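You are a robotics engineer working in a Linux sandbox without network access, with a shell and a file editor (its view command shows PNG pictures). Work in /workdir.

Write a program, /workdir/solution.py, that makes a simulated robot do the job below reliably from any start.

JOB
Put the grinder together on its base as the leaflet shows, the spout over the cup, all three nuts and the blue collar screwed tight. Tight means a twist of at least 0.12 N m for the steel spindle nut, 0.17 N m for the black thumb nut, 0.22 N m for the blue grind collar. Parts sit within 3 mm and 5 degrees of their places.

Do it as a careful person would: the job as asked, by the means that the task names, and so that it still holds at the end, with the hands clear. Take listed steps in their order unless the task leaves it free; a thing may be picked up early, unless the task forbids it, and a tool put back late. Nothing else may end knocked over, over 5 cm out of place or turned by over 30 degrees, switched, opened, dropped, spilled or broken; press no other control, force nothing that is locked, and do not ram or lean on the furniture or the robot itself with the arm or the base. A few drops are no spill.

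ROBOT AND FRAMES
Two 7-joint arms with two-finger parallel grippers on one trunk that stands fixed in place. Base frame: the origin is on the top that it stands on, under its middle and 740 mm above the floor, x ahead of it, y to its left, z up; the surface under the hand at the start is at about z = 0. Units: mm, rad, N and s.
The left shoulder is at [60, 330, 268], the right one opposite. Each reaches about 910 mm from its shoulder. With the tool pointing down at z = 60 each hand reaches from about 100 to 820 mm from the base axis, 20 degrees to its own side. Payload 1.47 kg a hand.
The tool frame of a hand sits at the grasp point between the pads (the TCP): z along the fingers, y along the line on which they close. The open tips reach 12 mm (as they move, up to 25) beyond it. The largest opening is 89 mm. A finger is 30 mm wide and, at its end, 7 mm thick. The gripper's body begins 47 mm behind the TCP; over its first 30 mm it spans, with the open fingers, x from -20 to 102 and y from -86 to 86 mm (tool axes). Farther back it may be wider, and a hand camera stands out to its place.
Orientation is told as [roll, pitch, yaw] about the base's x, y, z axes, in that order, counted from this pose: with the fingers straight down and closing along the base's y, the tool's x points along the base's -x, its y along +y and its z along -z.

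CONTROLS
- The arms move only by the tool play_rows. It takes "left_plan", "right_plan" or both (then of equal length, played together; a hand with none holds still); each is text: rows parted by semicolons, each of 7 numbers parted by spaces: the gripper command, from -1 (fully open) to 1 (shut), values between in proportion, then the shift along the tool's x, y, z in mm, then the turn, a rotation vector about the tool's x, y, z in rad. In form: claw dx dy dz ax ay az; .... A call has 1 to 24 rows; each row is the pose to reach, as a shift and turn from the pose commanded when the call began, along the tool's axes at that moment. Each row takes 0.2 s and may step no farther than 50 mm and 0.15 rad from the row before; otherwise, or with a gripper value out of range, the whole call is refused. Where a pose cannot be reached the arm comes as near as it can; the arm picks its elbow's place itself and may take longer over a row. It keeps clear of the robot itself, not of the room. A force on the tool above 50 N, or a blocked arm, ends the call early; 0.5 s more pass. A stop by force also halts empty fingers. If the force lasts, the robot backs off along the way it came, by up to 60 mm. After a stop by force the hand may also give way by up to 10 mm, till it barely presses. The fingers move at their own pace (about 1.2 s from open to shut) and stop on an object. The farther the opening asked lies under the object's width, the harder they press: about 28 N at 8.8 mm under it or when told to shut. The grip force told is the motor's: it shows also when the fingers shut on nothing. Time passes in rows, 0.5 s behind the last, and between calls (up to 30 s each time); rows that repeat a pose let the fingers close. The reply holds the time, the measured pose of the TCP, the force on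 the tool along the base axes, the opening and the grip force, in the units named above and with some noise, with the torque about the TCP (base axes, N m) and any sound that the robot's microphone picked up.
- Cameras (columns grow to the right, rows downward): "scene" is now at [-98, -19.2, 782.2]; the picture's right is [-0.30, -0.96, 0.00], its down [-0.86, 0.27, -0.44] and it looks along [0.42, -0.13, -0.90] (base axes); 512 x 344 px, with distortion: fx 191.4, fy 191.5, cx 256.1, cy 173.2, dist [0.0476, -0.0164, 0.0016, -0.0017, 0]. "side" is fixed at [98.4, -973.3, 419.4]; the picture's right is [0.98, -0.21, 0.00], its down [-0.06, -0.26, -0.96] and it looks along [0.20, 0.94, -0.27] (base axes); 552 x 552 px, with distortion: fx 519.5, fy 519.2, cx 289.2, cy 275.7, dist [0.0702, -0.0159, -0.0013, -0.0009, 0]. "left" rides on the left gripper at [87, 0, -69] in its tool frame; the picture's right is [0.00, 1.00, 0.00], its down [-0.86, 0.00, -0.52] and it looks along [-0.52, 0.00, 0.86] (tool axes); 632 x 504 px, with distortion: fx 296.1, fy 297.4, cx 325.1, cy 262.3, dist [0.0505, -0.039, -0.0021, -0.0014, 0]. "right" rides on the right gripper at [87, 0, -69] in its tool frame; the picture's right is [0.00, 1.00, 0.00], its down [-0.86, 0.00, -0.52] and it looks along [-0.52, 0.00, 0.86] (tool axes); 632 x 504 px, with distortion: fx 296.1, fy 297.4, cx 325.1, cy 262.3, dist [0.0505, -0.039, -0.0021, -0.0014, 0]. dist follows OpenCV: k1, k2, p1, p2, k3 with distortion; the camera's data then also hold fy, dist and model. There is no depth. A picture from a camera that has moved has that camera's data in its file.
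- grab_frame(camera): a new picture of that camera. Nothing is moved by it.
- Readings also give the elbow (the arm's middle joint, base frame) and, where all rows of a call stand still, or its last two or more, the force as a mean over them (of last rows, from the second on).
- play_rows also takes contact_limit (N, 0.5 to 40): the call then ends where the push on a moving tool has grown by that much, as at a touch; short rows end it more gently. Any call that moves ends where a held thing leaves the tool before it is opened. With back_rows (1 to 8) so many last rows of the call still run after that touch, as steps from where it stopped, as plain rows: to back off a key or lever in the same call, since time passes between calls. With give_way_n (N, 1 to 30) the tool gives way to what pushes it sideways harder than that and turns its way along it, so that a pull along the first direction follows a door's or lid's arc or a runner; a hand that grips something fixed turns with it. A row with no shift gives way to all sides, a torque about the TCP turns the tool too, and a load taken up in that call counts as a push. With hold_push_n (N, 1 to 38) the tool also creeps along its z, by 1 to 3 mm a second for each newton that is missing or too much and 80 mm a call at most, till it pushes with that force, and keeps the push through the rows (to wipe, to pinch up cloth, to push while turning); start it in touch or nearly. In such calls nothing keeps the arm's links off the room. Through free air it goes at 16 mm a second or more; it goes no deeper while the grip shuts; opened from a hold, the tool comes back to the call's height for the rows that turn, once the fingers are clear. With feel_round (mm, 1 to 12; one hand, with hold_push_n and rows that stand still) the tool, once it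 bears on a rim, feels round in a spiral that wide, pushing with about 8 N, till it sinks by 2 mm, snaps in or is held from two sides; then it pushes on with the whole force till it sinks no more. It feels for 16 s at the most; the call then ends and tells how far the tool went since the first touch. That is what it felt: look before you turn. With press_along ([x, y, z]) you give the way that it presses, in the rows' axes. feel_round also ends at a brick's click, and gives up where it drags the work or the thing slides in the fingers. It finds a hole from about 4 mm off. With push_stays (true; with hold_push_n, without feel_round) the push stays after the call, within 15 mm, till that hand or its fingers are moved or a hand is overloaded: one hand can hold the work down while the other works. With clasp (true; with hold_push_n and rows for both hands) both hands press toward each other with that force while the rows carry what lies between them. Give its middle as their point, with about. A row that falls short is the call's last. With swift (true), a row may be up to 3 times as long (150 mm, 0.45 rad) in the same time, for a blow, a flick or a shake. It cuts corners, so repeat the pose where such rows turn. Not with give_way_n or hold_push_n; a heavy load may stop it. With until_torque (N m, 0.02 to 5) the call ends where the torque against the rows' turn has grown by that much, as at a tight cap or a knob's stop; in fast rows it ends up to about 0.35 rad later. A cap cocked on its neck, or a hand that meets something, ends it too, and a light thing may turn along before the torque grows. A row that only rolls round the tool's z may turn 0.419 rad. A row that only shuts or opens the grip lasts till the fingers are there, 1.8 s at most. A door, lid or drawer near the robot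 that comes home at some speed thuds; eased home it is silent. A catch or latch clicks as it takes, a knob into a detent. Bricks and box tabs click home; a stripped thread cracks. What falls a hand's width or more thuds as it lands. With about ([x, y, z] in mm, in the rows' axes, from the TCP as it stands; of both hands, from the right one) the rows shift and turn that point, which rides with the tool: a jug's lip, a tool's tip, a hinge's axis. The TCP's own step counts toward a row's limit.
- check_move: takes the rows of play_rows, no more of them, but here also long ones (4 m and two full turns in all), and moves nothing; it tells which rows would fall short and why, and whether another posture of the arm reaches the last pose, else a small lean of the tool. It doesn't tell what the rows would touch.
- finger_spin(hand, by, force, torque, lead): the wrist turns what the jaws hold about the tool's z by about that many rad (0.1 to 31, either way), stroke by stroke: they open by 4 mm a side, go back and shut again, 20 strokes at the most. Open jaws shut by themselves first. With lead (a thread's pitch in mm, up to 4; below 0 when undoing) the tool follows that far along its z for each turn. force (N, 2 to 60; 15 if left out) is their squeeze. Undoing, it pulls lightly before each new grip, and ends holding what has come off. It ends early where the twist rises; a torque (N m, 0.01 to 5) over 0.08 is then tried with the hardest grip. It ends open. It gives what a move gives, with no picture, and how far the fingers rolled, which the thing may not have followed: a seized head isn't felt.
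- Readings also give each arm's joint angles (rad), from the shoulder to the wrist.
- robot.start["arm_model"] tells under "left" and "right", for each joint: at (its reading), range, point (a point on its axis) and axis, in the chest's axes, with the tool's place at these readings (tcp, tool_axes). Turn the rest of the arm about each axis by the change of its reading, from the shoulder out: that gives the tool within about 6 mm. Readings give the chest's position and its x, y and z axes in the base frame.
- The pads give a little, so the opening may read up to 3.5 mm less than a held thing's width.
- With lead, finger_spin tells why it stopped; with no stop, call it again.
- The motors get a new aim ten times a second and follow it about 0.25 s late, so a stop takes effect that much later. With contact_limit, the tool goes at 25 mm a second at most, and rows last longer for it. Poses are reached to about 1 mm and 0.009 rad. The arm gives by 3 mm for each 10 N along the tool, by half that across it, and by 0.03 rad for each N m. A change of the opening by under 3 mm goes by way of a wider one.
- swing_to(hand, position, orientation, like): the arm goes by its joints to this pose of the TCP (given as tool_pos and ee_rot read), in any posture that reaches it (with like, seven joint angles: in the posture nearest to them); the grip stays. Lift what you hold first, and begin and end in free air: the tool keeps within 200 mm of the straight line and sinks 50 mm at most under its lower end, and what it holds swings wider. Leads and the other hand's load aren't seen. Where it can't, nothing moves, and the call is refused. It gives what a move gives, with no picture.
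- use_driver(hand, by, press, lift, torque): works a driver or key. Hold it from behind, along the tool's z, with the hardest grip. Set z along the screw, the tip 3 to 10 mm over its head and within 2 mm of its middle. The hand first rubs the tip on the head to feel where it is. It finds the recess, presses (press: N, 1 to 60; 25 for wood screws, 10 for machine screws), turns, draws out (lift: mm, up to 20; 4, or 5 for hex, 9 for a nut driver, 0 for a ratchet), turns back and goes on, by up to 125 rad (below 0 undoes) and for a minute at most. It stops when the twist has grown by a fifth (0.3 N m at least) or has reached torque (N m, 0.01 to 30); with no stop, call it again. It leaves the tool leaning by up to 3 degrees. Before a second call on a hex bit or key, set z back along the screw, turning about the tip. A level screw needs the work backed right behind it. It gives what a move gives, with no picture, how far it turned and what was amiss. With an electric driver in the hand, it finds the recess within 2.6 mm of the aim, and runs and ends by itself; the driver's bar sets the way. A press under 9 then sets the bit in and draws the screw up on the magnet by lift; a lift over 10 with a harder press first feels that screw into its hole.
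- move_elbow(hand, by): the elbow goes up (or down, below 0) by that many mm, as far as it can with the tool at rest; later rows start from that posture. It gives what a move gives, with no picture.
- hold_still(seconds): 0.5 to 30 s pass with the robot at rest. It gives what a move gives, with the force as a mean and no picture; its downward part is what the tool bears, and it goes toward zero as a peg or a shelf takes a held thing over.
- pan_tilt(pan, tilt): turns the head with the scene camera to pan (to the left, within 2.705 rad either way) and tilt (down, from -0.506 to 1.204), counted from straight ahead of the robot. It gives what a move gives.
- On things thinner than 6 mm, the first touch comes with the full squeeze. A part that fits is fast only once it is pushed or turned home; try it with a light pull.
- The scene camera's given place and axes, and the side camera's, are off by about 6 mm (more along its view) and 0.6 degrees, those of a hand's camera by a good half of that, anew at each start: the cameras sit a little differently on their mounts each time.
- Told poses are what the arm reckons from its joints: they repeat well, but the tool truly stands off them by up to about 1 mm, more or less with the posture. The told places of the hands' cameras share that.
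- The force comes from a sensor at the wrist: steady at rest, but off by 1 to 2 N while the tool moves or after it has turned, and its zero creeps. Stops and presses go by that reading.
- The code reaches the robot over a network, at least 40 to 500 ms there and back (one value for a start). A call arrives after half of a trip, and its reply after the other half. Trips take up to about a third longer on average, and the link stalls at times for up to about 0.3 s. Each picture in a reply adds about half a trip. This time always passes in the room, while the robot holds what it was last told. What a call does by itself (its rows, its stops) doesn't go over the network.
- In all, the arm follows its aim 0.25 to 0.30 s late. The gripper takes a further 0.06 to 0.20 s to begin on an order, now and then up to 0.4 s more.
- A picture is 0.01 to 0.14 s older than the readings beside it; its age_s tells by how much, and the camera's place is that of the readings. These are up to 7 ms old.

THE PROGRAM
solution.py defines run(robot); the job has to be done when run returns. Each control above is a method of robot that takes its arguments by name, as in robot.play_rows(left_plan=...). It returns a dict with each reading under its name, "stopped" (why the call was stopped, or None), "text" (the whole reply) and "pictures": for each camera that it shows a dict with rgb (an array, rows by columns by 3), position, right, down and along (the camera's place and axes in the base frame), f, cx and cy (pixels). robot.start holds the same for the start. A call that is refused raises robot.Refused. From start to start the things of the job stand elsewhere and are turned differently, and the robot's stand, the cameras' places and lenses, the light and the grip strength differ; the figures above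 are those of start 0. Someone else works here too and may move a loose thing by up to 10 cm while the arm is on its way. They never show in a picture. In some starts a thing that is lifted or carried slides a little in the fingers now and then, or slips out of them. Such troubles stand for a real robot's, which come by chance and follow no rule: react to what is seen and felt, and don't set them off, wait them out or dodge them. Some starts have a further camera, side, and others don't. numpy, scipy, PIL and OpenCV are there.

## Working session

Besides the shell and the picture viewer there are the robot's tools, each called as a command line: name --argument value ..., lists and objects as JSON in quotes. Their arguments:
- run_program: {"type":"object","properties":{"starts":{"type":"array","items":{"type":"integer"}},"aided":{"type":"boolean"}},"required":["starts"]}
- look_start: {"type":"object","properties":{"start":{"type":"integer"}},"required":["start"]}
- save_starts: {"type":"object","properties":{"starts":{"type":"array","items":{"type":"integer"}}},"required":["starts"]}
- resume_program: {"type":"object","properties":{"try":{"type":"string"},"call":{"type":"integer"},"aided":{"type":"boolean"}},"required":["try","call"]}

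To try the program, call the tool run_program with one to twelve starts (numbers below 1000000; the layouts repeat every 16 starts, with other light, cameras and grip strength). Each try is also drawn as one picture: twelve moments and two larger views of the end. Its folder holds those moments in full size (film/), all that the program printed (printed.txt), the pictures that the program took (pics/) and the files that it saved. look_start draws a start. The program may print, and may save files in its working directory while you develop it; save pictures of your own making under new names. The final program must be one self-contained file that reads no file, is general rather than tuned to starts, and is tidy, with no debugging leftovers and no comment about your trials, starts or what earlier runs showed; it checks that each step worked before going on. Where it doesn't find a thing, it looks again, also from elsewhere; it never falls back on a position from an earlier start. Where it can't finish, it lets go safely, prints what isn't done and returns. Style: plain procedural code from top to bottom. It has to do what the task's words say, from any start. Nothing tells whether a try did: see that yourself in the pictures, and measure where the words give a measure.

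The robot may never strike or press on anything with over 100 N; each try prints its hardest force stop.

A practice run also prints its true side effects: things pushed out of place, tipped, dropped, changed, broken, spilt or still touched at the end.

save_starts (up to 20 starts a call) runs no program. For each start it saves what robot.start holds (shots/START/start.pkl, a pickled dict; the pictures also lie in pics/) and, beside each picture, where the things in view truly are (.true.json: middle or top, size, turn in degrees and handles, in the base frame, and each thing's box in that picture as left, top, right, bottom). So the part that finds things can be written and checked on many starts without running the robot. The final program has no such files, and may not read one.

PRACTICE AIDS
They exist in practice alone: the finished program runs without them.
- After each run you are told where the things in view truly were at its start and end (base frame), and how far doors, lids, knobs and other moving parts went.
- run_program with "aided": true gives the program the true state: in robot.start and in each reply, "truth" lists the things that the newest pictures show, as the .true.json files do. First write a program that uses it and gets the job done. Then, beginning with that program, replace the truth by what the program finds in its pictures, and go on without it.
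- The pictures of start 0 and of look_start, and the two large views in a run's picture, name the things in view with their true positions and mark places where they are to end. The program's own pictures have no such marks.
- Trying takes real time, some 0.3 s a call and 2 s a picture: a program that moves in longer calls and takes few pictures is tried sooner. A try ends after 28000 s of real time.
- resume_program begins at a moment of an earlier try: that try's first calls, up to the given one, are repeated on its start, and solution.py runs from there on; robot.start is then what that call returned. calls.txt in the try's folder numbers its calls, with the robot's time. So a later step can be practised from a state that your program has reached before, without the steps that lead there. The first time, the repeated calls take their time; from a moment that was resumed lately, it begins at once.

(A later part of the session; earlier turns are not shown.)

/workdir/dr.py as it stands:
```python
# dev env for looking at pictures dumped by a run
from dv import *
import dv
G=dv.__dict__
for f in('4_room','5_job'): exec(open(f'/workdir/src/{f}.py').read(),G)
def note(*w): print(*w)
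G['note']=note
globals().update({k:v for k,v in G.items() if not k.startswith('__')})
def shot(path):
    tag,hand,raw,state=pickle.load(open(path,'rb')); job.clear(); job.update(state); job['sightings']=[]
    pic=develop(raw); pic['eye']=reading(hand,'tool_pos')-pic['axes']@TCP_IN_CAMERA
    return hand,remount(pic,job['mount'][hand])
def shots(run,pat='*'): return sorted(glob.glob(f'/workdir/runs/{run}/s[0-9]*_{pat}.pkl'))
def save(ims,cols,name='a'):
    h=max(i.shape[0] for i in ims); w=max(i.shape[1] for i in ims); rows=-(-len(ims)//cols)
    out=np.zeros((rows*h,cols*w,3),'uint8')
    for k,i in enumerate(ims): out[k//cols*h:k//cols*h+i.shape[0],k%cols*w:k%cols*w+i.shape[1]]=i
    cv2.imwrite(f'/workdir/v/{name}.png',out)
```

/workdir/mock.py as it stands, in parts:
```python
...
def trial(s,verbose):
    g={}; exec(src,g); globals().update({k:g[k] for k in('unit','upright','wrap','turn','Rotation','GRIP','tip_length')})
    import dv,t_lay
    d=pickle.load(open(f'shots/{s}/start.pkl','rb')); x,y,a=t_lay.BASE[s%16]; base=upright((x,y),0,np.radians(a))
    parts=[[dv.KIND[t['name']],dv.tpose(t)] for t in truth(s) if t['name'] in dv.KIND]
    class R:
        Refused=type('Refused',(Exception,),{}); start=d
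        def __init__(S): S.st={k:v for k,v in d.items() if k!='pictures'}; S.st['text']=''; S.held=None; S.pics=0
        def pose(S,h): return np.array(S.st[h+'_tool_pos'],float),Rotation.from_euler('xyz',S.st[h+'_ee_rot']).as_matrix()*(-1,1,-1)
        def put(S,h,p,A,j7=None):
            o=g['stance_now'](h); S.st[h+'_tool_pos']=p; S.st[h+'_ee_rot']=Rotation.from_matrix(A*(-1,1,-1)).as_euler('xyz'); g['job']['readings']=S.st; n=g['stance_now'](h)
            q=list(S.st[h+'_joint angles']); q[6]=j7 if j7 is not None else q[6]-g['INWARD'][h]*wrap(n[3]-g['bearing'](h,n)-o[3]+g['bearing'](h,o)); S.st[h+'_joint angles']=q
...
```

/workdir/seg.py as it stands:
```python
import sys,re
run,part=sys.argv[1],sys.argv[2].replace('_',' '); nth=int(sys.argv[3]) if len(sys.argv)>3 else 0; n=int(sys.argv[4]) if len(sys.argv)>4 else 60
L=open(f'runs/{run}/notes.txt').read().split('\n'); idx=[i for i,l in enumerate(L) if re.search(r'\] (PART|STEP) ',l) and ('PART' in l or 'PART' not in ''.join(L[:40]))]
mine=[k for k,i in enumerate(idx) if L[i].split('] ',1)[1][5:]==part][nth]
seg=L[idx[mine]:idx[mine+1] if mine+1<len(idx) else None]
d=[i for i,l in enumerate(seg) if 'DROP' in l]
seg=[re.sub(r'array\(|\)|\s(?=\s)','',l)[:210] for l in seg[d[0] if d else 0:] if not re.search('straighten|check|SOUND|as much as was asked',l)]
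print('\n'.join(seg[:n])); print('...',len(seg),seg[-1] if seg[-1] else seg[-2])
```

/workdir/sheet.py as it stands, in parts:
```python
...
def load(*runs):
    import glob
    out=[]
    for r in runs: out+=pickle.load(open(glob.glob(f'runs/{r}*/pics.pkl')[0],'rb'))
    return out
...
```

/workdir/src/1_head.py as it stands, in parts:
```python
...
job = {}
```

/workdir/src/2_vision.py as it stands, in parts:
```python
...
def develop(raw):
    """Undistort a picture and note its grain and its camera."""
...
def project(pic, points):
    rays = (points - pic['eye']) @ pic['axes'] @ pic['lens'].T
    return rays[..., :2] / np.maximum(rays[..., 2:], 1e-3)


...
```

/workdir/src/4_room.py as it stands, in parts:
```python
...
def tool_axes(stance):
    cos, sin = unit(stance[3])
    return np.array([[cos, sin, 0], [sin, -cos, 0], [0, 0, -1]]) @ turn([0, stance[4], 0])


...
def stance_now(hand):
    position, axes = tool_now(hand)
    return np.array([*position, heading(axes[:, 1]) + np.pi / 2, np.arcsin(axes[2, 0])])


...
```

```bash
cd /workdir; sed -i "s/'straighten|check|SOUND|as much as was asked'/'straighten|check|SOUND|as much as was asked'+('|view|close' if len(sys.argv)>5 else '')/" seg.py; python3 seg.py 023_start0 cup 0 50 x| cut -c1-150; echo; python3 seg.py 023_start0 housing 0 32 x| cut -c1-150; echo; python3 seg.py 023_start13 bush 0 16 | cut -c1-170; echo; python3 seg.py 023_start5 cone 0 40 x | cut -c1-150
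```

```text
[111] DROP cup row 2 of 25 at [243.79 107.63 111.8 ] [-105.5 207.85] 
[112] LOST cup between [239.57 116.43] [258.54 70.37]
[136] examined 0.54 [310.66 30.52 25.87] lean 89 lowest -0.6
[136] truth [([311.0, 30.0, 26.0], 90]
[136] grip cup left r 420 roll 3.0 tilt 0.0 room 8
[146] low [-37.87 2.52 11.4 ] dz -0.4 shift [ 0.26 0.12 -0. ] 0.48
[148] shut 52.0 [-37.93 2.61 11.6 ] shift [-1.01 -1.94 0. ] -2.4 0.36
[157] set down [177.04 48.16 46.64 1.73 1.3 ] [-0.84 0.74 0.56 0. 0. ] 52.0
[183] examined 0.66 [177.19 47.12 27.81] lean 180 lowest -1.2
[183] truth [([177.0, 47.0, 29.0], 180]
[183] grip cup left r 306 roll 0.6 tilt -0.6 room 25
[192] low [-9.47 -0.18 29.84] dz 31.4 shift [-0.12 0.82 0.08] 0.73
[208] examined 0.68 [177.11 47.02 27.28] lean 180 lowest -1.7
[208] truth [([177.0, 47.0, 29.0], 180]
[208] grip cup left r 306 roll 0.6 tilt -0.45 room 29
[218] low [ -5.62 -0.27 -10.95] dz -0.0 shift [ 0.08 0.44 -0.04] 0.71
[220] shut 52.0 [ -5.63 -0.3 -10.72] shift [ 0.26 0.64 -0.13] 0.0 0.65
[233] set down [177.85 61.33 27.72 1.73 1.3 ] [0.65 0.77 4.38 0. 0. ] 52.0
[265] examined 0.53 [172.42 92.19 25.63] lean 91 lowest -0.8
[265] truth [([173.0, 92.0, 26.0], 90]
[265] grip cup left r 235 roll -0.3 tilt 0.0 room 63
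[275] low [-38.32 -0.48 12.13] dz 0.2 shift [-0.58 0.61 0. ] 0.57
[277] shut 51.6 [-38.44 -0.37 12.33] shift [-0.4 0.89 0. ] 0.3 0.53
[286] set down [180.47 20.94 47.62 -2.4 1.3 ] [ 0.13 -0.24 -0.22 6.28 -0. ] 51.6
[314] examined 0.66 [187.62 24.8 26.9 ] lean 180 lowest -2.1
[314] truth [([188.0, 25.0, 29.0], 180]
[314] grip cup left r 331 roll 0.4 tilt -0.45 room 16
[324] low [ -4.81 -0.43 -11.67] dz -0.2 shift [ 0.21 0.6 -0.1 ] 0.71
[326] shut 52.0 [ -4.85 -0.27 -11.43] shift [ 0.39 0.55 -0.19] 0.0 0.66
[337] set down [419.91 217.99 27.21 -1.47 1.3 ] [ 0.89 0.11 4.09 -0. -0. ] 51.6
[360] examined 0.56 [424.25 193.93 25.17] lean 91 lowest -1.3
[360] truth [([424.0, 194.0, 26.0], 90]
[360] grip cup left r 403 roll 2.1 tilt 0.0 room 32
[368] low [-37.89 -0.27 11.82] dz -0.1 shift [-0.69 -0.05 0. ] 0.58
[370] shut 50.8 [-37.89 -0.31 11.82] shift [-0.27 0.59 0. ] -0.0 0.52
[379] set down [449.48 289.25 46.94 1.9 1.3 ] [ 0.42 -0.35 -0.34 0. -0. ] 50.8
[402] examined 0.62 [451.02 285.36 27.5 ] lean 180 lowest -1.5
[402] truth [([451.0, 285.0, 29.0], 180]
[402] grip cup left r 394 roll -0.8 tilt -0.6 room 63
[414] low [-9.17 0.18 -8.63] dz -0.2 shift [ 0.2 0.5 -0.13] 0.69
[416] shut 51.6 [-9.05 0.24 -8.84] shift [ 0.45 0.08 -0.31] 0.0 0.54
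[420] stop play_rows stopped in row 15 (left hand: the held thing left the tool; the commanded pose is now the measured one
[420] set down [451.92 279.86 30.77 -1.3 1.3 ] [-0.02 1.04 98.23 0.15 -0.75] 0.0
[422] LOST cup between [451.02 285.36] [457.82 267.35]
[449] examined 0.76 [404.19 377.86 28.86] lean 0 lowest -0.1
[449] truth [([404.0, 378.0, 29.0], 0]
[449] grip cup left r 348 roll 0.0 tilt 0.0 room 117
[458] low [-0.31 -0.12 60.6 ] dz 0.3 shift [0.21 0.27 0. ] 0.72
[460] shut 51.6 [-0.54 -0. 60.9 ] shift [0.13 0.13 0. ] 0.0 0.65
[460] RECOVERED cup [([311., 30., 26.], 90, [-39., 130.]] 349
... 58 [480] placed [ 0.61 -0.44] 0.82

[1276] DROP housing row 6 of 18 at [398.82 25.64 136.98] [ 48.32 126.7 ] 
[1277] LOST housing between [408.46 92.42] [387.89 -12.6 ]
[1322] examined 0.42 [406.1 73.84 30.99] lean 91 lowest 1.7
[1322] truth [([402.0, 75.0, 50.0], 90]
[1322] grip housing left r 441 roll 2.0 tilt 0.0 room 56
[1341] low [-36.51 -0.55 25.59] dz 14.6 shift [-0.75 -0.16 0. ] 0.35
[1363] examined 0.43 [406.17 73.43 29.97] lean 91 lowest 0.5
[1363] truth [([403.0, 75.0, 50.0], 90]
[1363] grip housing left r 441 roll 2.0 tilt -0.15 room 58
[1381] low [-19.34 -0.78 30.91] dz 15.0 shift [ 0.36 0.47 -0.05] 0.31
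[1403] examined 0.42 [412.77 71.84 29.39] lean 91 lowest -0.2
[1403] truth [([412.0, 72.0, 51.0], 90]
[1403] grip housing left r 447 roll 2.0 tilt -0.3 room 59
[1420] low [-18.72 -0.22 29.36] dz 8.4 shift [-0.63 2.06 0.19] 0.34
[1444] examined 0.41 [418.75 69.32 32.06] lean 91 lowest 2.5
[1444] truth [([423.0, 68.0, 50.0], 90]
[1444] grip housing left r 454 roll 2.0 tilt -0.45 room 59
[1461] low [-18.13 -0.29 25.58] dz -0.1 shift [ 1.02 0.91 -0.49] 0.3
[1463] shut 58.0 [-17.19 -0.05 26.61] shift [-0.31 0.67 0.16] 0.6 0.36
[1474] set down [451.9 151.69 27.57 1.61 1.14] [-0.3 0.51 3.43 -0. 0. ] 58.0
[1500] examined 0.69 [451.11 172.19 30.16] lean 0 lowest 2.2
[1500] truth [([456.0, 152.0, 28.0], 0]
[1500] grip housing left r 422 roll 2.2 tilt 0.0 room 57
[1514] low [ 0.54 0.27 55.63] dz 0.6 shift [ 0.71 -0.01 -0. ] 0.62
[1517] shut 58.9 [ 0.64 0. 55.83] shift [ 0.57 0.51 -0. ] -0.2 0.63
[1517] RECOVERED housing [([402., 75., 50.], 90, [ 51., 176.]] 242
[1525] set down [451.71 168.31 56.08 2.51 0. ] [-0.81 -0.31 1.72 0. -0. ] 58.9
... 27 [1525] set down [451.71 168.31 56.08 2.51 0. ] [-0.81 -0.31 1.72 0. -0. ] 58.9

[183] DROP bush row 4 of 9 at [306.2 -35.47 116.02] [-43.33 63.96] 
[184] LOST bush between [244.97 18.43] [350.99 -98.59]
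[199] view [277.9 12. 329.4 1.01 -0. ] [([290., -46., 10.], 90, [-59., 53.]]
[203] view [343.8 -62.6 329.6 0.76 0. ] [([290., -46., 10.], 90, [-59., 53.]]
[207] close [289.66 -50.86] []
[222] examined 0.02 [286.62 -47.98 14.49] lean 53 lowest 4.1
[222] truth [([290.0, -46.0, 10.0], 90]
[227] view [302.9 -35.3 330. 0.88 -0. ] [([290., -46., 10.], 90, [-59., 53.]]
[231] view [343.1 -6.8 330.1 0.85 0.3 ] [([290., -46., 10.], 90, [-59., 53.]]
[235] view [ 251.8 -169.4 329.5 0.7 0.01] [([290., -46., 10.], 90, [-59., 53.]]
[239] view [148.6 -63.4 329.8 1.25 -0.01] [([290., -46., 10.], 90, [-59., 53.]]
[244] view [ 483. -126.3 330.9 0.45 0.3 ] [([290., -46., 10.], 90, [-59., 53.]]
[250] view [ 88.2 -100.4 328.8 1.45 -0. ] [([290., -46., 10.], 90, [-59., 53.]]
[255] view [ 333.8 -274.5 329.7 0.2 -0. ] [([290., -46., 10.], 90, [-59., 53.]]
[259] view [ 299.1 -403.8 329.6 -0.29 0. ] [([290., -46., 10.], 90, [-59., 53.]]
[266] view [ 515.9 -447. 329.8 -0.25 0.3 ] [([290., -46., 10.], 90, [-59., 53.]]
... 73 [552] FAILED bush the bush was not found

[382] DROP cone row 11 of 15 at [ 362.83 -164.04 166.04] [ 12.58 -64.6 ] 
[383] LOST cone between [ 300.07 -373.12] [349.9 -98.28]
[407] examined 0.25 [276.75 -47.66 12.38] lean 110 lowest 0.3
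[407] truth [([539.0, -86.0, 13.0], 119]
[436] examined 0.36 [ 121.78 -135.24 5.49] lean 180 lowest -3.5
[436] truth [([539.0, -86.0, 13.0], 119]
[436] grip cone right r 204 roll 1.6 tilt -0.6 room 19
[442] low [ 7.82 0.49 18.01] dz 0.5 shift [ 1.72 -1.11 -1.16] 0.29
[443] shut 20.7 [ 7.82 0.46 18.01] shift [ 0.07 0.83 -0.05] -0.0 0.3
[455] set down [ 320.77 -386.21 20.97 1.06 1.3 ] [ 0.63 0.91 10.73 0. 0. ] 20.7
[481] examined 0.23 [ 321.21 -375. 14.29] lean 45 lowest -3.0
[481] truth [([539.0, -86.0, 13.0], 119]
[509] examined 0.26 [186.53 -51.56 15.18] lean 111 lowest 3.0
[509] truth [([539.0, -86.0, 13.0], 119]
[530] examined 0.47 [ 466.48 -267.81 3.28] lean 0 lowest -5.7
[530] truth [([539.0, -86.0, 13.0], 119]
[554] examined 0.42 [538.98 -85.41 12.61] lean 119 lowest -0.0
[554] truth [([539.0, -86.0, 13.0], 119]
[554] grip cone right r 531 roll -1.2 tilt 0.0 room 16
[565] low [-9.09 6.34 40.06] dz 25.3 shift [ 2.21 -0.29 -0. ] 0.58
[577] examined 0.39 [538.59 -89.52 4.3 ] lean 180 lowest -4.7
[577] truth [([540.0, -87.0, 14.0], 119]
[577] grip cone right r 536 roll -0.8 tilt -0.6 room 13
[585] stop play_rows stopped in row 3 (right hand: the force on the tool passed its limit at 61 N (the readings are from after the stop; the commanded
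[588] low [ 2.09 5.42 85.42] dz 59.5 shift [-0.52 -1.07 0.26] 0.37
[612] examined 0.39 [540.43 -85.73 10.99] lean 117 lowest -1.6
[612] truth [([540.0, -87.0, 14.0], 119]
[612] grip cone right r 532 roll -1.0 tilt 0.3 room 18
[623] low [-7.7 6.48 16.16] dz -0.4 shift [-0.57 0.53 -0.17] 0.45
[625] shut 17.9 [-8.18 6.75 17.37] shift [1.13 0.41 0.35] -0.3 0.45
[632] set down [ 455.72 -180.1 33.76 0.35 0. ] [ 0.08 0.3 0.64 0.01 -0. ] 17.9
[647] examined 0.48 [ 453.16 -180.89 15.9 ] lean 90 lowest 0.3
[647] truth [([452.0, -182.0, 16.0], 90]
[647] grip cone right r 420 roll 1.6 tilt 0.3 room 17
[652] low [-7.28 -0.34 16.58] dz 0.1 shift [-0.72 -1.1 -0.23] 0.58
[654] shut 31.2 [-7.31 -0.36 16.67] shift [-0.45 0.5 -0.14] -0.0 0.61
[663] set down [ 320.95 -469.44 20.68 0.75 1.3 ] [ 1.25 1.14 10.52 0. 0. ] 31.2
[690] examined 0.64 [ 325.26 -462.59 8.74] lean 0 lowest -0.3
[690] truth [([325.0, -463.0, 9.0], 0]
[690] grip cone right r 297 roll 0.2 tilt 0.0 room 24
... 51 [714] placed [0.3 0.17] 0.52
```

```bash
cd /workdir; python3 seg.py 023_start13 cone 0 24 x| cut -c1-150; echo; python3 seg.py 023_start2 lid 0 20 | cut -c1-170; echo; python3 seg.py 023_start2 ring 0 30 x | cut -c1-150;  echo; python3 seg.py 023_start12 lid 0 8 | cut -c1-150; grep -c . runs/023_start13/notes.txt; grep -n "truth \[\]" runs/023_start13/notes.txt | head -2
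```

```text
[641] DROP cone row 10 of 16 at [ 381.05 -197.98 121.03] [ 32.03 -98.32] 
[643] LOST cone between [ 308.88 -451.74] [ 357.75 -116.74]
[673] examined 0.45 [ 382.73 -206.9 8.29] lean 0 lowest -0.7
[673] truth [([382.0, -207.0, 9.0], 0]
[673] grip cone right r 345 roll 1.4 tilt 0.5 room 3
[680] low [-12.57 -0.16 26.52] dz 0.0 shift [-0.47 -0.35 -0.26] 0.38
[682] shut 31.1 [-12.7 -0. 28.42] shift [-0.47 -0.37 -0.26] 0.0 0.36
[685] stop play_rows stopped in row 9 (right hand: the held thing left the tool; the commanded pose is now the measured one
[685] set down [ 387.62 -341.97 31.2 1.17 0.5 ] [-0.22 25.47 80.5 0.13 -0. ] 0.0
[687] LOST cone between [ 382.73 -206.9 ] [ 388.13 -314.19]
[725] examined 0.67 [ 321.86 -261.8 8.41] lean 180 lowest -0.6
[725] truth [([321.0, -262.0, 9.0], 180]
[725] grip cone right r 271 roll -0.8 tilt -0.6 room 13
[734] low [ 7.81 -0.04 17.31] dz -0.1 shift [-0.21 0.02 0.14] 0.67
[736] shut 31.8 [ 7.81 -0.08 17.55] shift [-0.59 -0.07 0.4 ] -0.0 0.68
[748] set down [ 411.29 -357.33 20.66 1.17 1.3 ] [-0.39 -0.17 10.24 -0. -0. ] 31.8
[772] examined 0.6 [ 434.24 -305.31 8.44] lean 180 lowest -0.6
[772] truth [([434.0, -306.0, 9.0], 180]
[772] grip cone right r 375 roll -0.6 tilt -0.6 room 7
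[781] low [ 8.37 0.23 16.94] dz -0.1 shift [-0.48 0.17 0.33] 0.65
[783] shut 31.1 [ 8.14 -0.16 17.09] shift [-0.18 -0.15 0.12] 0.0 0.68
[795] set down [ 411.51 -357.03 20.69 1.17 1.3 ] [ 0.09 0.33 10.31 0. -0. ] 31.1
[818] examined 0.58 [ 428.65 -297.15 8.41] lean 180 lowest -0.6
[818] truth [([428.0, -297.0, 9.0], 180]
... 67 [1136] FAILED cone the cone could not be picked up

[4659] DROP lid row 7 of 10 at [336.02 142.39 169.6 ] [-12.33 -61.41] 
[4660] LOST lid between [202.86 108.7 ] [388.84 177.83]
[4662] view [253.2 108.5 330.2 -0.86 -0. ] [([322., 144., 101.], 30, [-23., -70.]]
[4668] view [368.9 154.1 330. -0.52 -0. ] [([322., 144., 101.], 30, [-23., -70.]]
[4674] view [484. 125.6 331. -0.45 0.3 ] [([322., 144., 101.], 30, [-23., -70.]]
[4681] view [333.9 274.5 329.5 -0.2 0.01] [([322., 144., 101.], 30, [-23., -70.]]
[4688] close [291.57 97.98] []
[4698] examined 0.15 [314.22 113.93 17.94] lean 134 lowest -1.9
[4698] truth [([322.0, 144.0, 101.0], 30]
[4705] view [305.6 83.9 329.5 -0.79 -0. ] [([322., 144., 101.], 30, [-23., -70.]]
[4710] view [251.5 168.3 329.8 -0.7 0. ] [([322., 144., 101.], 30, [-23., -70.]]
[4717] view [344.1 7.1 330.5 -0.84 0.3 ] [([322., 144., 101.], 30, [-23., -70.]]
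[4723] view [148.8 65.3 329.7 -1.25 0. ] [([322., 144., 101.], 30, [-23., -70.]]
[4729] view [334.5 274.3 330.4 -0.2 -0. ] [([322., 144., 101.], 30, [-23., -70.]]
[4736] view [483.6 125.2 330.2 -0.45 0.3 ] [([322., 144., 101.], 30, [-23., -70.]]
[4743] view [ 88.4 102.3 328.5 -1.45 -0. ] [([322., 144., 101.], 30, [-23., -70.]]
[4751] close [303.32 199.02] [(0.33, 'lid', [22.3, -53.7], 107, 141, (0.26, 'ring', [1.3, -23.7], 28, 90, (0.2, 'hopper', [-4.2, -11.8], 0, 0]
[4775] examined 0.2 [322.23 221.76 14.78] lean 157 lowest -0.3
[4775] truth [([322.0, 144.0, 101.0], 30]
[4782] view [321.4 190. 330.6 -0.5 0. ] [([322., 144., 101.], 30, [-23., -70.]]
... 155 [5767] set down [161.39 65.08 37.85 -1.21 0. ] [ 0.21 0.22 -0.15 -0.01 -0. ] 17.6

[2362] DROP ring row 9 of 12 at [404.49 243.83 181.38] [-36.27 58.61] 
[2364] LOST ring between [358.6 454.08] [389.08 176.86]
[2400] examined 0.31 [262.58 586.25 20.43] lean 180 lowest 1.4
[2400] truth [([258.0, 589.0, 27.0], 82]
[2436] examined 0.35 [262.88 585.74 28.48] lean 91 lowest -0.3
[2436] truth [([258.0, 589.0, 27.0], 82]
[2436] grip ring left r 328 roll 1.7 tilt 0.0 room 162
[2445] low [-43.28 -0.39 10.75] dz -0.1 shift [-1.27 -2.49 -0. ] 0.24
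[2448] shut 38.2 [-43.48 -0.61 10.95] shift [ 0.26 -0.28 -0. ] -0.7 0.29
[2456] set down [332.78 446.99 51.63 2.4 1.3 ] [-1.38 0.71 -1.13 -0. 0. ] 38.2
[2481] examined 0.34 [324.88 446.47 20.32] lean 180 lowest 1.3
[2481] truth [([325.0, 451.0, 27.0], 82]
[2481] grip ring left r 289 roll -0.6 tilt -0.6 room 34
[2494] low [-7.99 0.55 -8.23] dz -0.6 shift [ 0.4 -0.11 -0.28] 0.21
[2496] shut 37.8 [-7.66 0.33 -6.64] shift [ 1.14 0.42 -0.77] -0.0 0.33
[2507] set down [339.3 439.98 27.92 -0.8 1.3 ] [-0.3 -0.68 2.98 0. -0.01] 37.8
[2525] examined 0.53 [328.2 440.93 27.24] lean 82 lowest 0.5
[2525] truth [([329.0, 441.0, 27.0], 82]
[2525] grip ring left r 273 roll 0.4 tilt 0.0 room 82
[2536] low [-42.93 -0.75 16.35] dz 0.2 shift [-1.09 -0.56 0. ] 0.61
[2538] shut 55.4 [-42.93 -0.79 16.35] shift [0.33 0.28 0. ] -0.6 0.59
[2549] set down [329.63 448.32 48.89 -0.8 1.3 ] [-0.13 -0.62 1.11 0. -0. ] 55.4
[2572] examined 0.68 [334.09 442.11 18.99] lean 0 lowest -0.0
[2572] truth [([335.0, 442.0, 19.0], 0]
[2572] grip ring left r 296 roll -0.6 tilt 0.0 room 38
[2584] low [-0.5 -0.16 52.6 ] dz 0.2 shift [-0.19 -0.33 -0. ] 0.61
[2587] shut 56.2 [-0.48 0. 52.6 ] shift [-0.19 -0.3 -0. ] 0.0 0.63
[2587] RECOVERED ring [([258., 589., 27.], 82, [-385., 197.]] 224
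[2594] set down [333.61 446. 52.67 0.4 0. ] [-0.31 0.2 -0.07 0. 0. ] 56.2
... 29 [2594] set down [333.61 446. 52.67 0.4 0. ] [-0.31 0.2 -0.07 0. 0. ] 56.2

[3183] DROP lid row 16 of 17 at [296.23 -50.88 187.57] [-0.11 0. ] 
[3184] LOST lid between [ 310.82 -440.95] [296.18 -50.9 ]
[3190] view [ 327.5 -366.5 329.7 -0.13 -0. ] [([303., -57., 158.], 0, [ 7., -6.]]
[3200] view [ 314.6 -115.4 330.9 0.7 -0. ] [([303., -57., 158.], 0, [ 7., -6.]]
[3214] close [ 76.88 -786.81] [(0.23, 'lid', [145.7, -79.9], 18, 52]
[3237] examined 0.03 [ 92.05 -765.43 28.36] lean 69 lowest -0.6
[3237] truth [([303.0, -57.0, 158.0], 0]
[3245] view [ 73.8 -731.4 330. -1.53 0.31] [([303., -57., 158.], 0, [ 7., -6.]]
... 254 [5282] FAILED lid the lid could not be made out or reached
798
299:[1243]     truth []
308:[1277]     truth []
```

```bash
cd /workdir; python3 - <<'E'
from dr import *
ims=[]
for s in (0,):
  d=pickle.load(open(f'shots/{s}/start.pkl','rb')); job.update(readings=d)
  pic=develop(d['pictures']['side'])
  for hand in ('right','left'):
    st=stance_now(hand); A=tool_axes(st)
    c=project(pic,st[:3]+(0,0,130)); k=4.2 if hand=='right' else 5.6
    M=np.array([[k,0,330-k*c[0]],[0,k,450-k*c[1]]]); im=cv2.warpAffine(pic['image'][...,::-1],M,(660,900),flags=cv2.INTER_CUBIC)
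    for z in range(0,-330,-20):
        for x in range(-80,121,20):
            u=project(pic,st[:3]+A@(x,0,z))*k+M[:,2]; cv2.circle(im,tuple(map(int,u)),2,(0,0,255) if x else (0,255,0),-1)
        u=project(pic,st[:3]+A@(130,0,z))*k+M[:,2]; cv2.putText(im,str(z),tuple(map(int,u)),0,.4,(0,255,255))
    ims.append(im)
save(ims,2)
E
```

```text
(no output)
```

View /workdir/v/a.png

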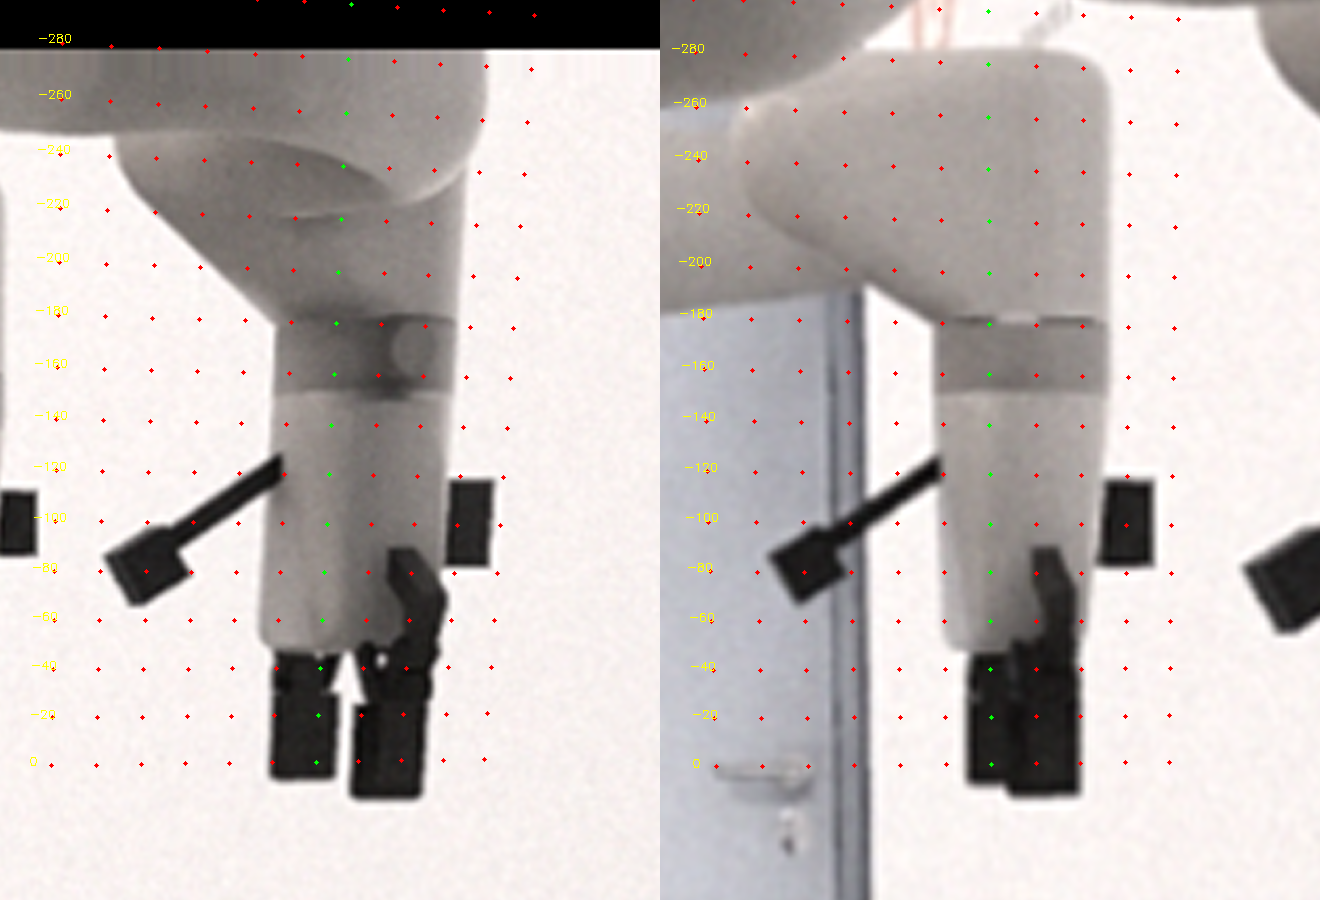

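```bash
cd /workdir && wc -l src/*.py && cat src/1_head.py
```

```text
  118 src/1_head.py
  299 src/2_vision.py
  160 src/3_find.py
  353 src/4_room.py
  698 src/5_job.py
   17 src/9_dev.py
 1645 total
"""Put the grinder together on its base, in the leaflet's order.

The head camera finds the base and the hand cameras find the parts. Each part
is measured from above, gripped, measured again in the fingers, lowered onto
its seat under a force guard and then checked by its height and by a picture.
Lengths are in mm, angles in rad, forces in N, twists in N m.
"""
import cv2
import numpy as np
from scipy.ndimage import maximum_filter, uniform_filter1d
from scipy.spatial.transform import Rotation

cv2.setNumThreads(1)

# Half of each part's cross-section as (radius, height) corners.
OUTLINE = {
    'cup': [(0, 0), (26, 0), (26, 58), (23.4, 58), (23.4, 3), (0, 3)],
    'bush': [(4.6, 0), (10, 0), (10, 8), (4.6, 8)],
    'sweeper': [(4.6, 0), (23, 0), (23, 3), (10, 3), (10, 10), (4.6, 10)],
    'cone': [(4.6, 0), (15.5, 0), (9.5, 18), (4.6, 18)],
    'worm': [(4.6, 0), (10, 0), (10, 12), (4.6, 12)],
    'spindle nut': [(3.2, 0), (7.2, 0), (7.2, 3), (10.2, 3), (10.2, 13), (3.2, 13)],
    'housing': [(24.8, 0), (29, 0), (29, 56), (25.2, 56)],
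    'thumb nut': [(3.2, 0), (8.7, 0), (8.7, 3), (11.8, 3), (11.8, 15), (3.2, 15)],
    'ring': [(17, 0), (24, 0), (24, 30), (28.5, 30), (28.5, 38), (17.5, 38), (13.7, 18)],
    'collar': [(30, 0), (33.6, 0), (33.6, 18), (27, 18), (27, 32), (21.5, 32), (21.5, 14), (30, 14)],
    'seal': [(17.8, 0), (21, 0), (21, 8), (24.5, 8), (24.5, 16), (17.8, 16)],
    'hopper': [(14.5, 0), (17, 0), (17, 12), (22, 12), (29, 30), (29, 68), (26.8, 68), (26.8, 34), (22, 34), (14.5, 14)],
    'guard': [(0, 0), (7, 0), (7, 24), (0, 24), (0, 0), (20.5, 0), (25, 0), (25, 4), (20.5, 4), (20.5, 0)],
    'lid': [(0, 0), (26, 0), (26, 7), (29, 7), (29, 11), (9, 11), (9, 25), (0, 25)],
    'spindle': [(0, 84.7), (3.9, 84.7), (3.9, 129.7), (3.1, 129.7), (3.1, 141.7), (0, 141.7)],
    'stud': [(0, 78.7), (3.1, 78.7), (3.1, 97), (0, 97)],
}
# The rings (radius, height) that show best from above; the colour is read just inside the first.
RINGS = {
    'cup': [(26, 58), (23.4, 58)],
    'bush': [(10, 8), (4.6, 8)],
    'sweeper': [(10, 10), (4.6, 10), (23, 3)],
    'cone': [(9.5, 18), (4.6, 18), (15, 1)],
    'worm': [(10, 12), (4.6, 12)],
    'spindle nut': [(10.2, 13), (3.2, 13)],
    'housing': [(29, 56), (25.2, 56)],
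    'thumb nut': [(11.8, 15), (3.2, 15)],
    'ring': [(28.5, 38), (17.5, 38), (13.7, 18)],
    'collar': [(27, 32), (21.5, 32), (33.6, 18)],
    'seal': [(24.5, 16), (17.8, 16)],
    'hopper': [(28, 68), (28, 32), (22, 34), (22, 12), (16, 13)],
    'guard': [(25, 4), (20.5, 4), (7, 24)],
    'lid': [(29, 11)],
}
# Colour against the table as logarithms: brightness, redness, blueness, and the spread of the brightness.
TINT = {
    'cup': (-0.5, 0.44, -0.37, 0.3),
    'bush': (-0.3, 0.22, -1.0, 0.45),
    'sweeper': (0.18, 0.01, 0.0, 0.15),
    'cone': (0.05, -0.02, 0.05, 0.35),
    'worm': (-0.3, -0.57, -0.36, 0.3),
    'spindle nut': (0.0, -0.02, 0.04, 0.3),
    'housing': (0.08, -0.03, 0.05, 0.25),
    'thumb nut': (-0.96, -0.01, 0.04, 0.25),
    'ring': (-0.65, -0.04, 0.07, 0.2),
    'collar': (-0.5, -0.39, 0.46, 0.3),
    'seal': (-1.0, 0.94, -0.03, 0.3),
    'hopper': (-0.07, 0.02, -0.02, 0.15),
    'guard': (-0.12, 0.21, -1.0, 0.3),
    'lid': (-1.12, 0.0, 0.03, 0.25),
}
EITHER_WAY_UP = ('bush', 'worm')
BOX_HALF = np.array([49.5, 84.6])
BOX_TOP = 78.7
BOX_ROUND = 7.7
STUD_OFFSET = 66.0
CUP_OFFSET = 83.0

# Where the fingers take each part: its width there, and the fingertips' height over its foot.
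GRIP = {
    'cup': (52, 38), 'bush': (20, 2), 'sweeper': (46, 0.8), 'cone': (31, 1.5), 'worm': (21, 2.5),
    'spindle nut': (21, 4), 'housing': (59, 34), 'thumb nut': (24, 8), 'ring': (57, 31),
    'collar': (54, 21), 'seal': (49, 9.5), 'hopper': (58, 48), 'guard': (14, 17), 'lid': (18, 13),
}
# The leaflet's steps: the part, its seat on the base (toward the back, to the left), the height of its foot
# where it enters and where it rests, and the part that it enters where that is not the base.
STEPS = [
    ('cup', (-CUP_OFFSET, 0), 14, 9, None),
    ('bush', (0, 0), 143, 84, None),
    ('sweeper', (0, 0), 143, 92, None),
    ('cone', (0, 0), 143, 102, None),
    ('worm', (0, 0), 143, 120, None),
    ('spindle nut', (0, 0), 143, 138.6, None),
    ('housing', (0, 0), 146, 78, None),
    ('thumb nut', (0, STUD_OFFSET), 98, 92.3, None),
    ('thumb nut', (0, -STUD_OFFSET), 98, 92.3, None),
    ('ring', (0, 0), 146, 104, 'housing'),
    ('collar', (0, 0), 146, 134.5, 'ring'),
    ('seal', (0, 0), 160, 152, 'collar'),
    ('hopper', (0, 0), 168, 156, 'seal'),
    ('guard', (0, 0), 224, 190, 'hopper'),
    ('lid', (0, 0), 224, 217, 'hopper'),
]
# Pitch, the height of the foot once screwed home, and the twist asked for.
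THREAD = {'spindle nut': (1, 132.3, 0.12), 'thumb nut': (1, 85.3, 0.17), 'collar': (2, 128, 0.22)}

SHOULDER = {'left': np.array([60.0, 330.0]), 'right': np.array([60.0, -330.0])}
INWARD = {'left': -1, 'right': 1}
OPEN = 88.8
HIGH = 330.0
NEAREST = 160.0
FARTHEST_IN = 1.3
CAMERA_OUT = 87.0
TCP_IN_CAMERA = np.array([0, 38.8, 104.0])
LOOK_BACK = 57.0
TILTS = (-0.6, -0.45, -0.3, -0.15, 0, 0.3, 0.5, 0.7, 0.9, 1.1, 1.3)
SLIDES = np.arange(-8, 88) / 4
# Survey views: the bearing from the shoulder (inward counts up), the reach and the tool's tilt.
SURVEY = [(1.25, 280, 0), (0.45, 470, 0.3), (0.2, 280, 0), (-0.8, 280, 0)]
MORE_VIEWS = [(1.45, 230, 0), (0.85, 430, 0.3), (0.7, 250, 0), (-0.25, 470, 0.3), (-0.3, 250, 0), (-1.4, 250, 0)]

job = {}
```

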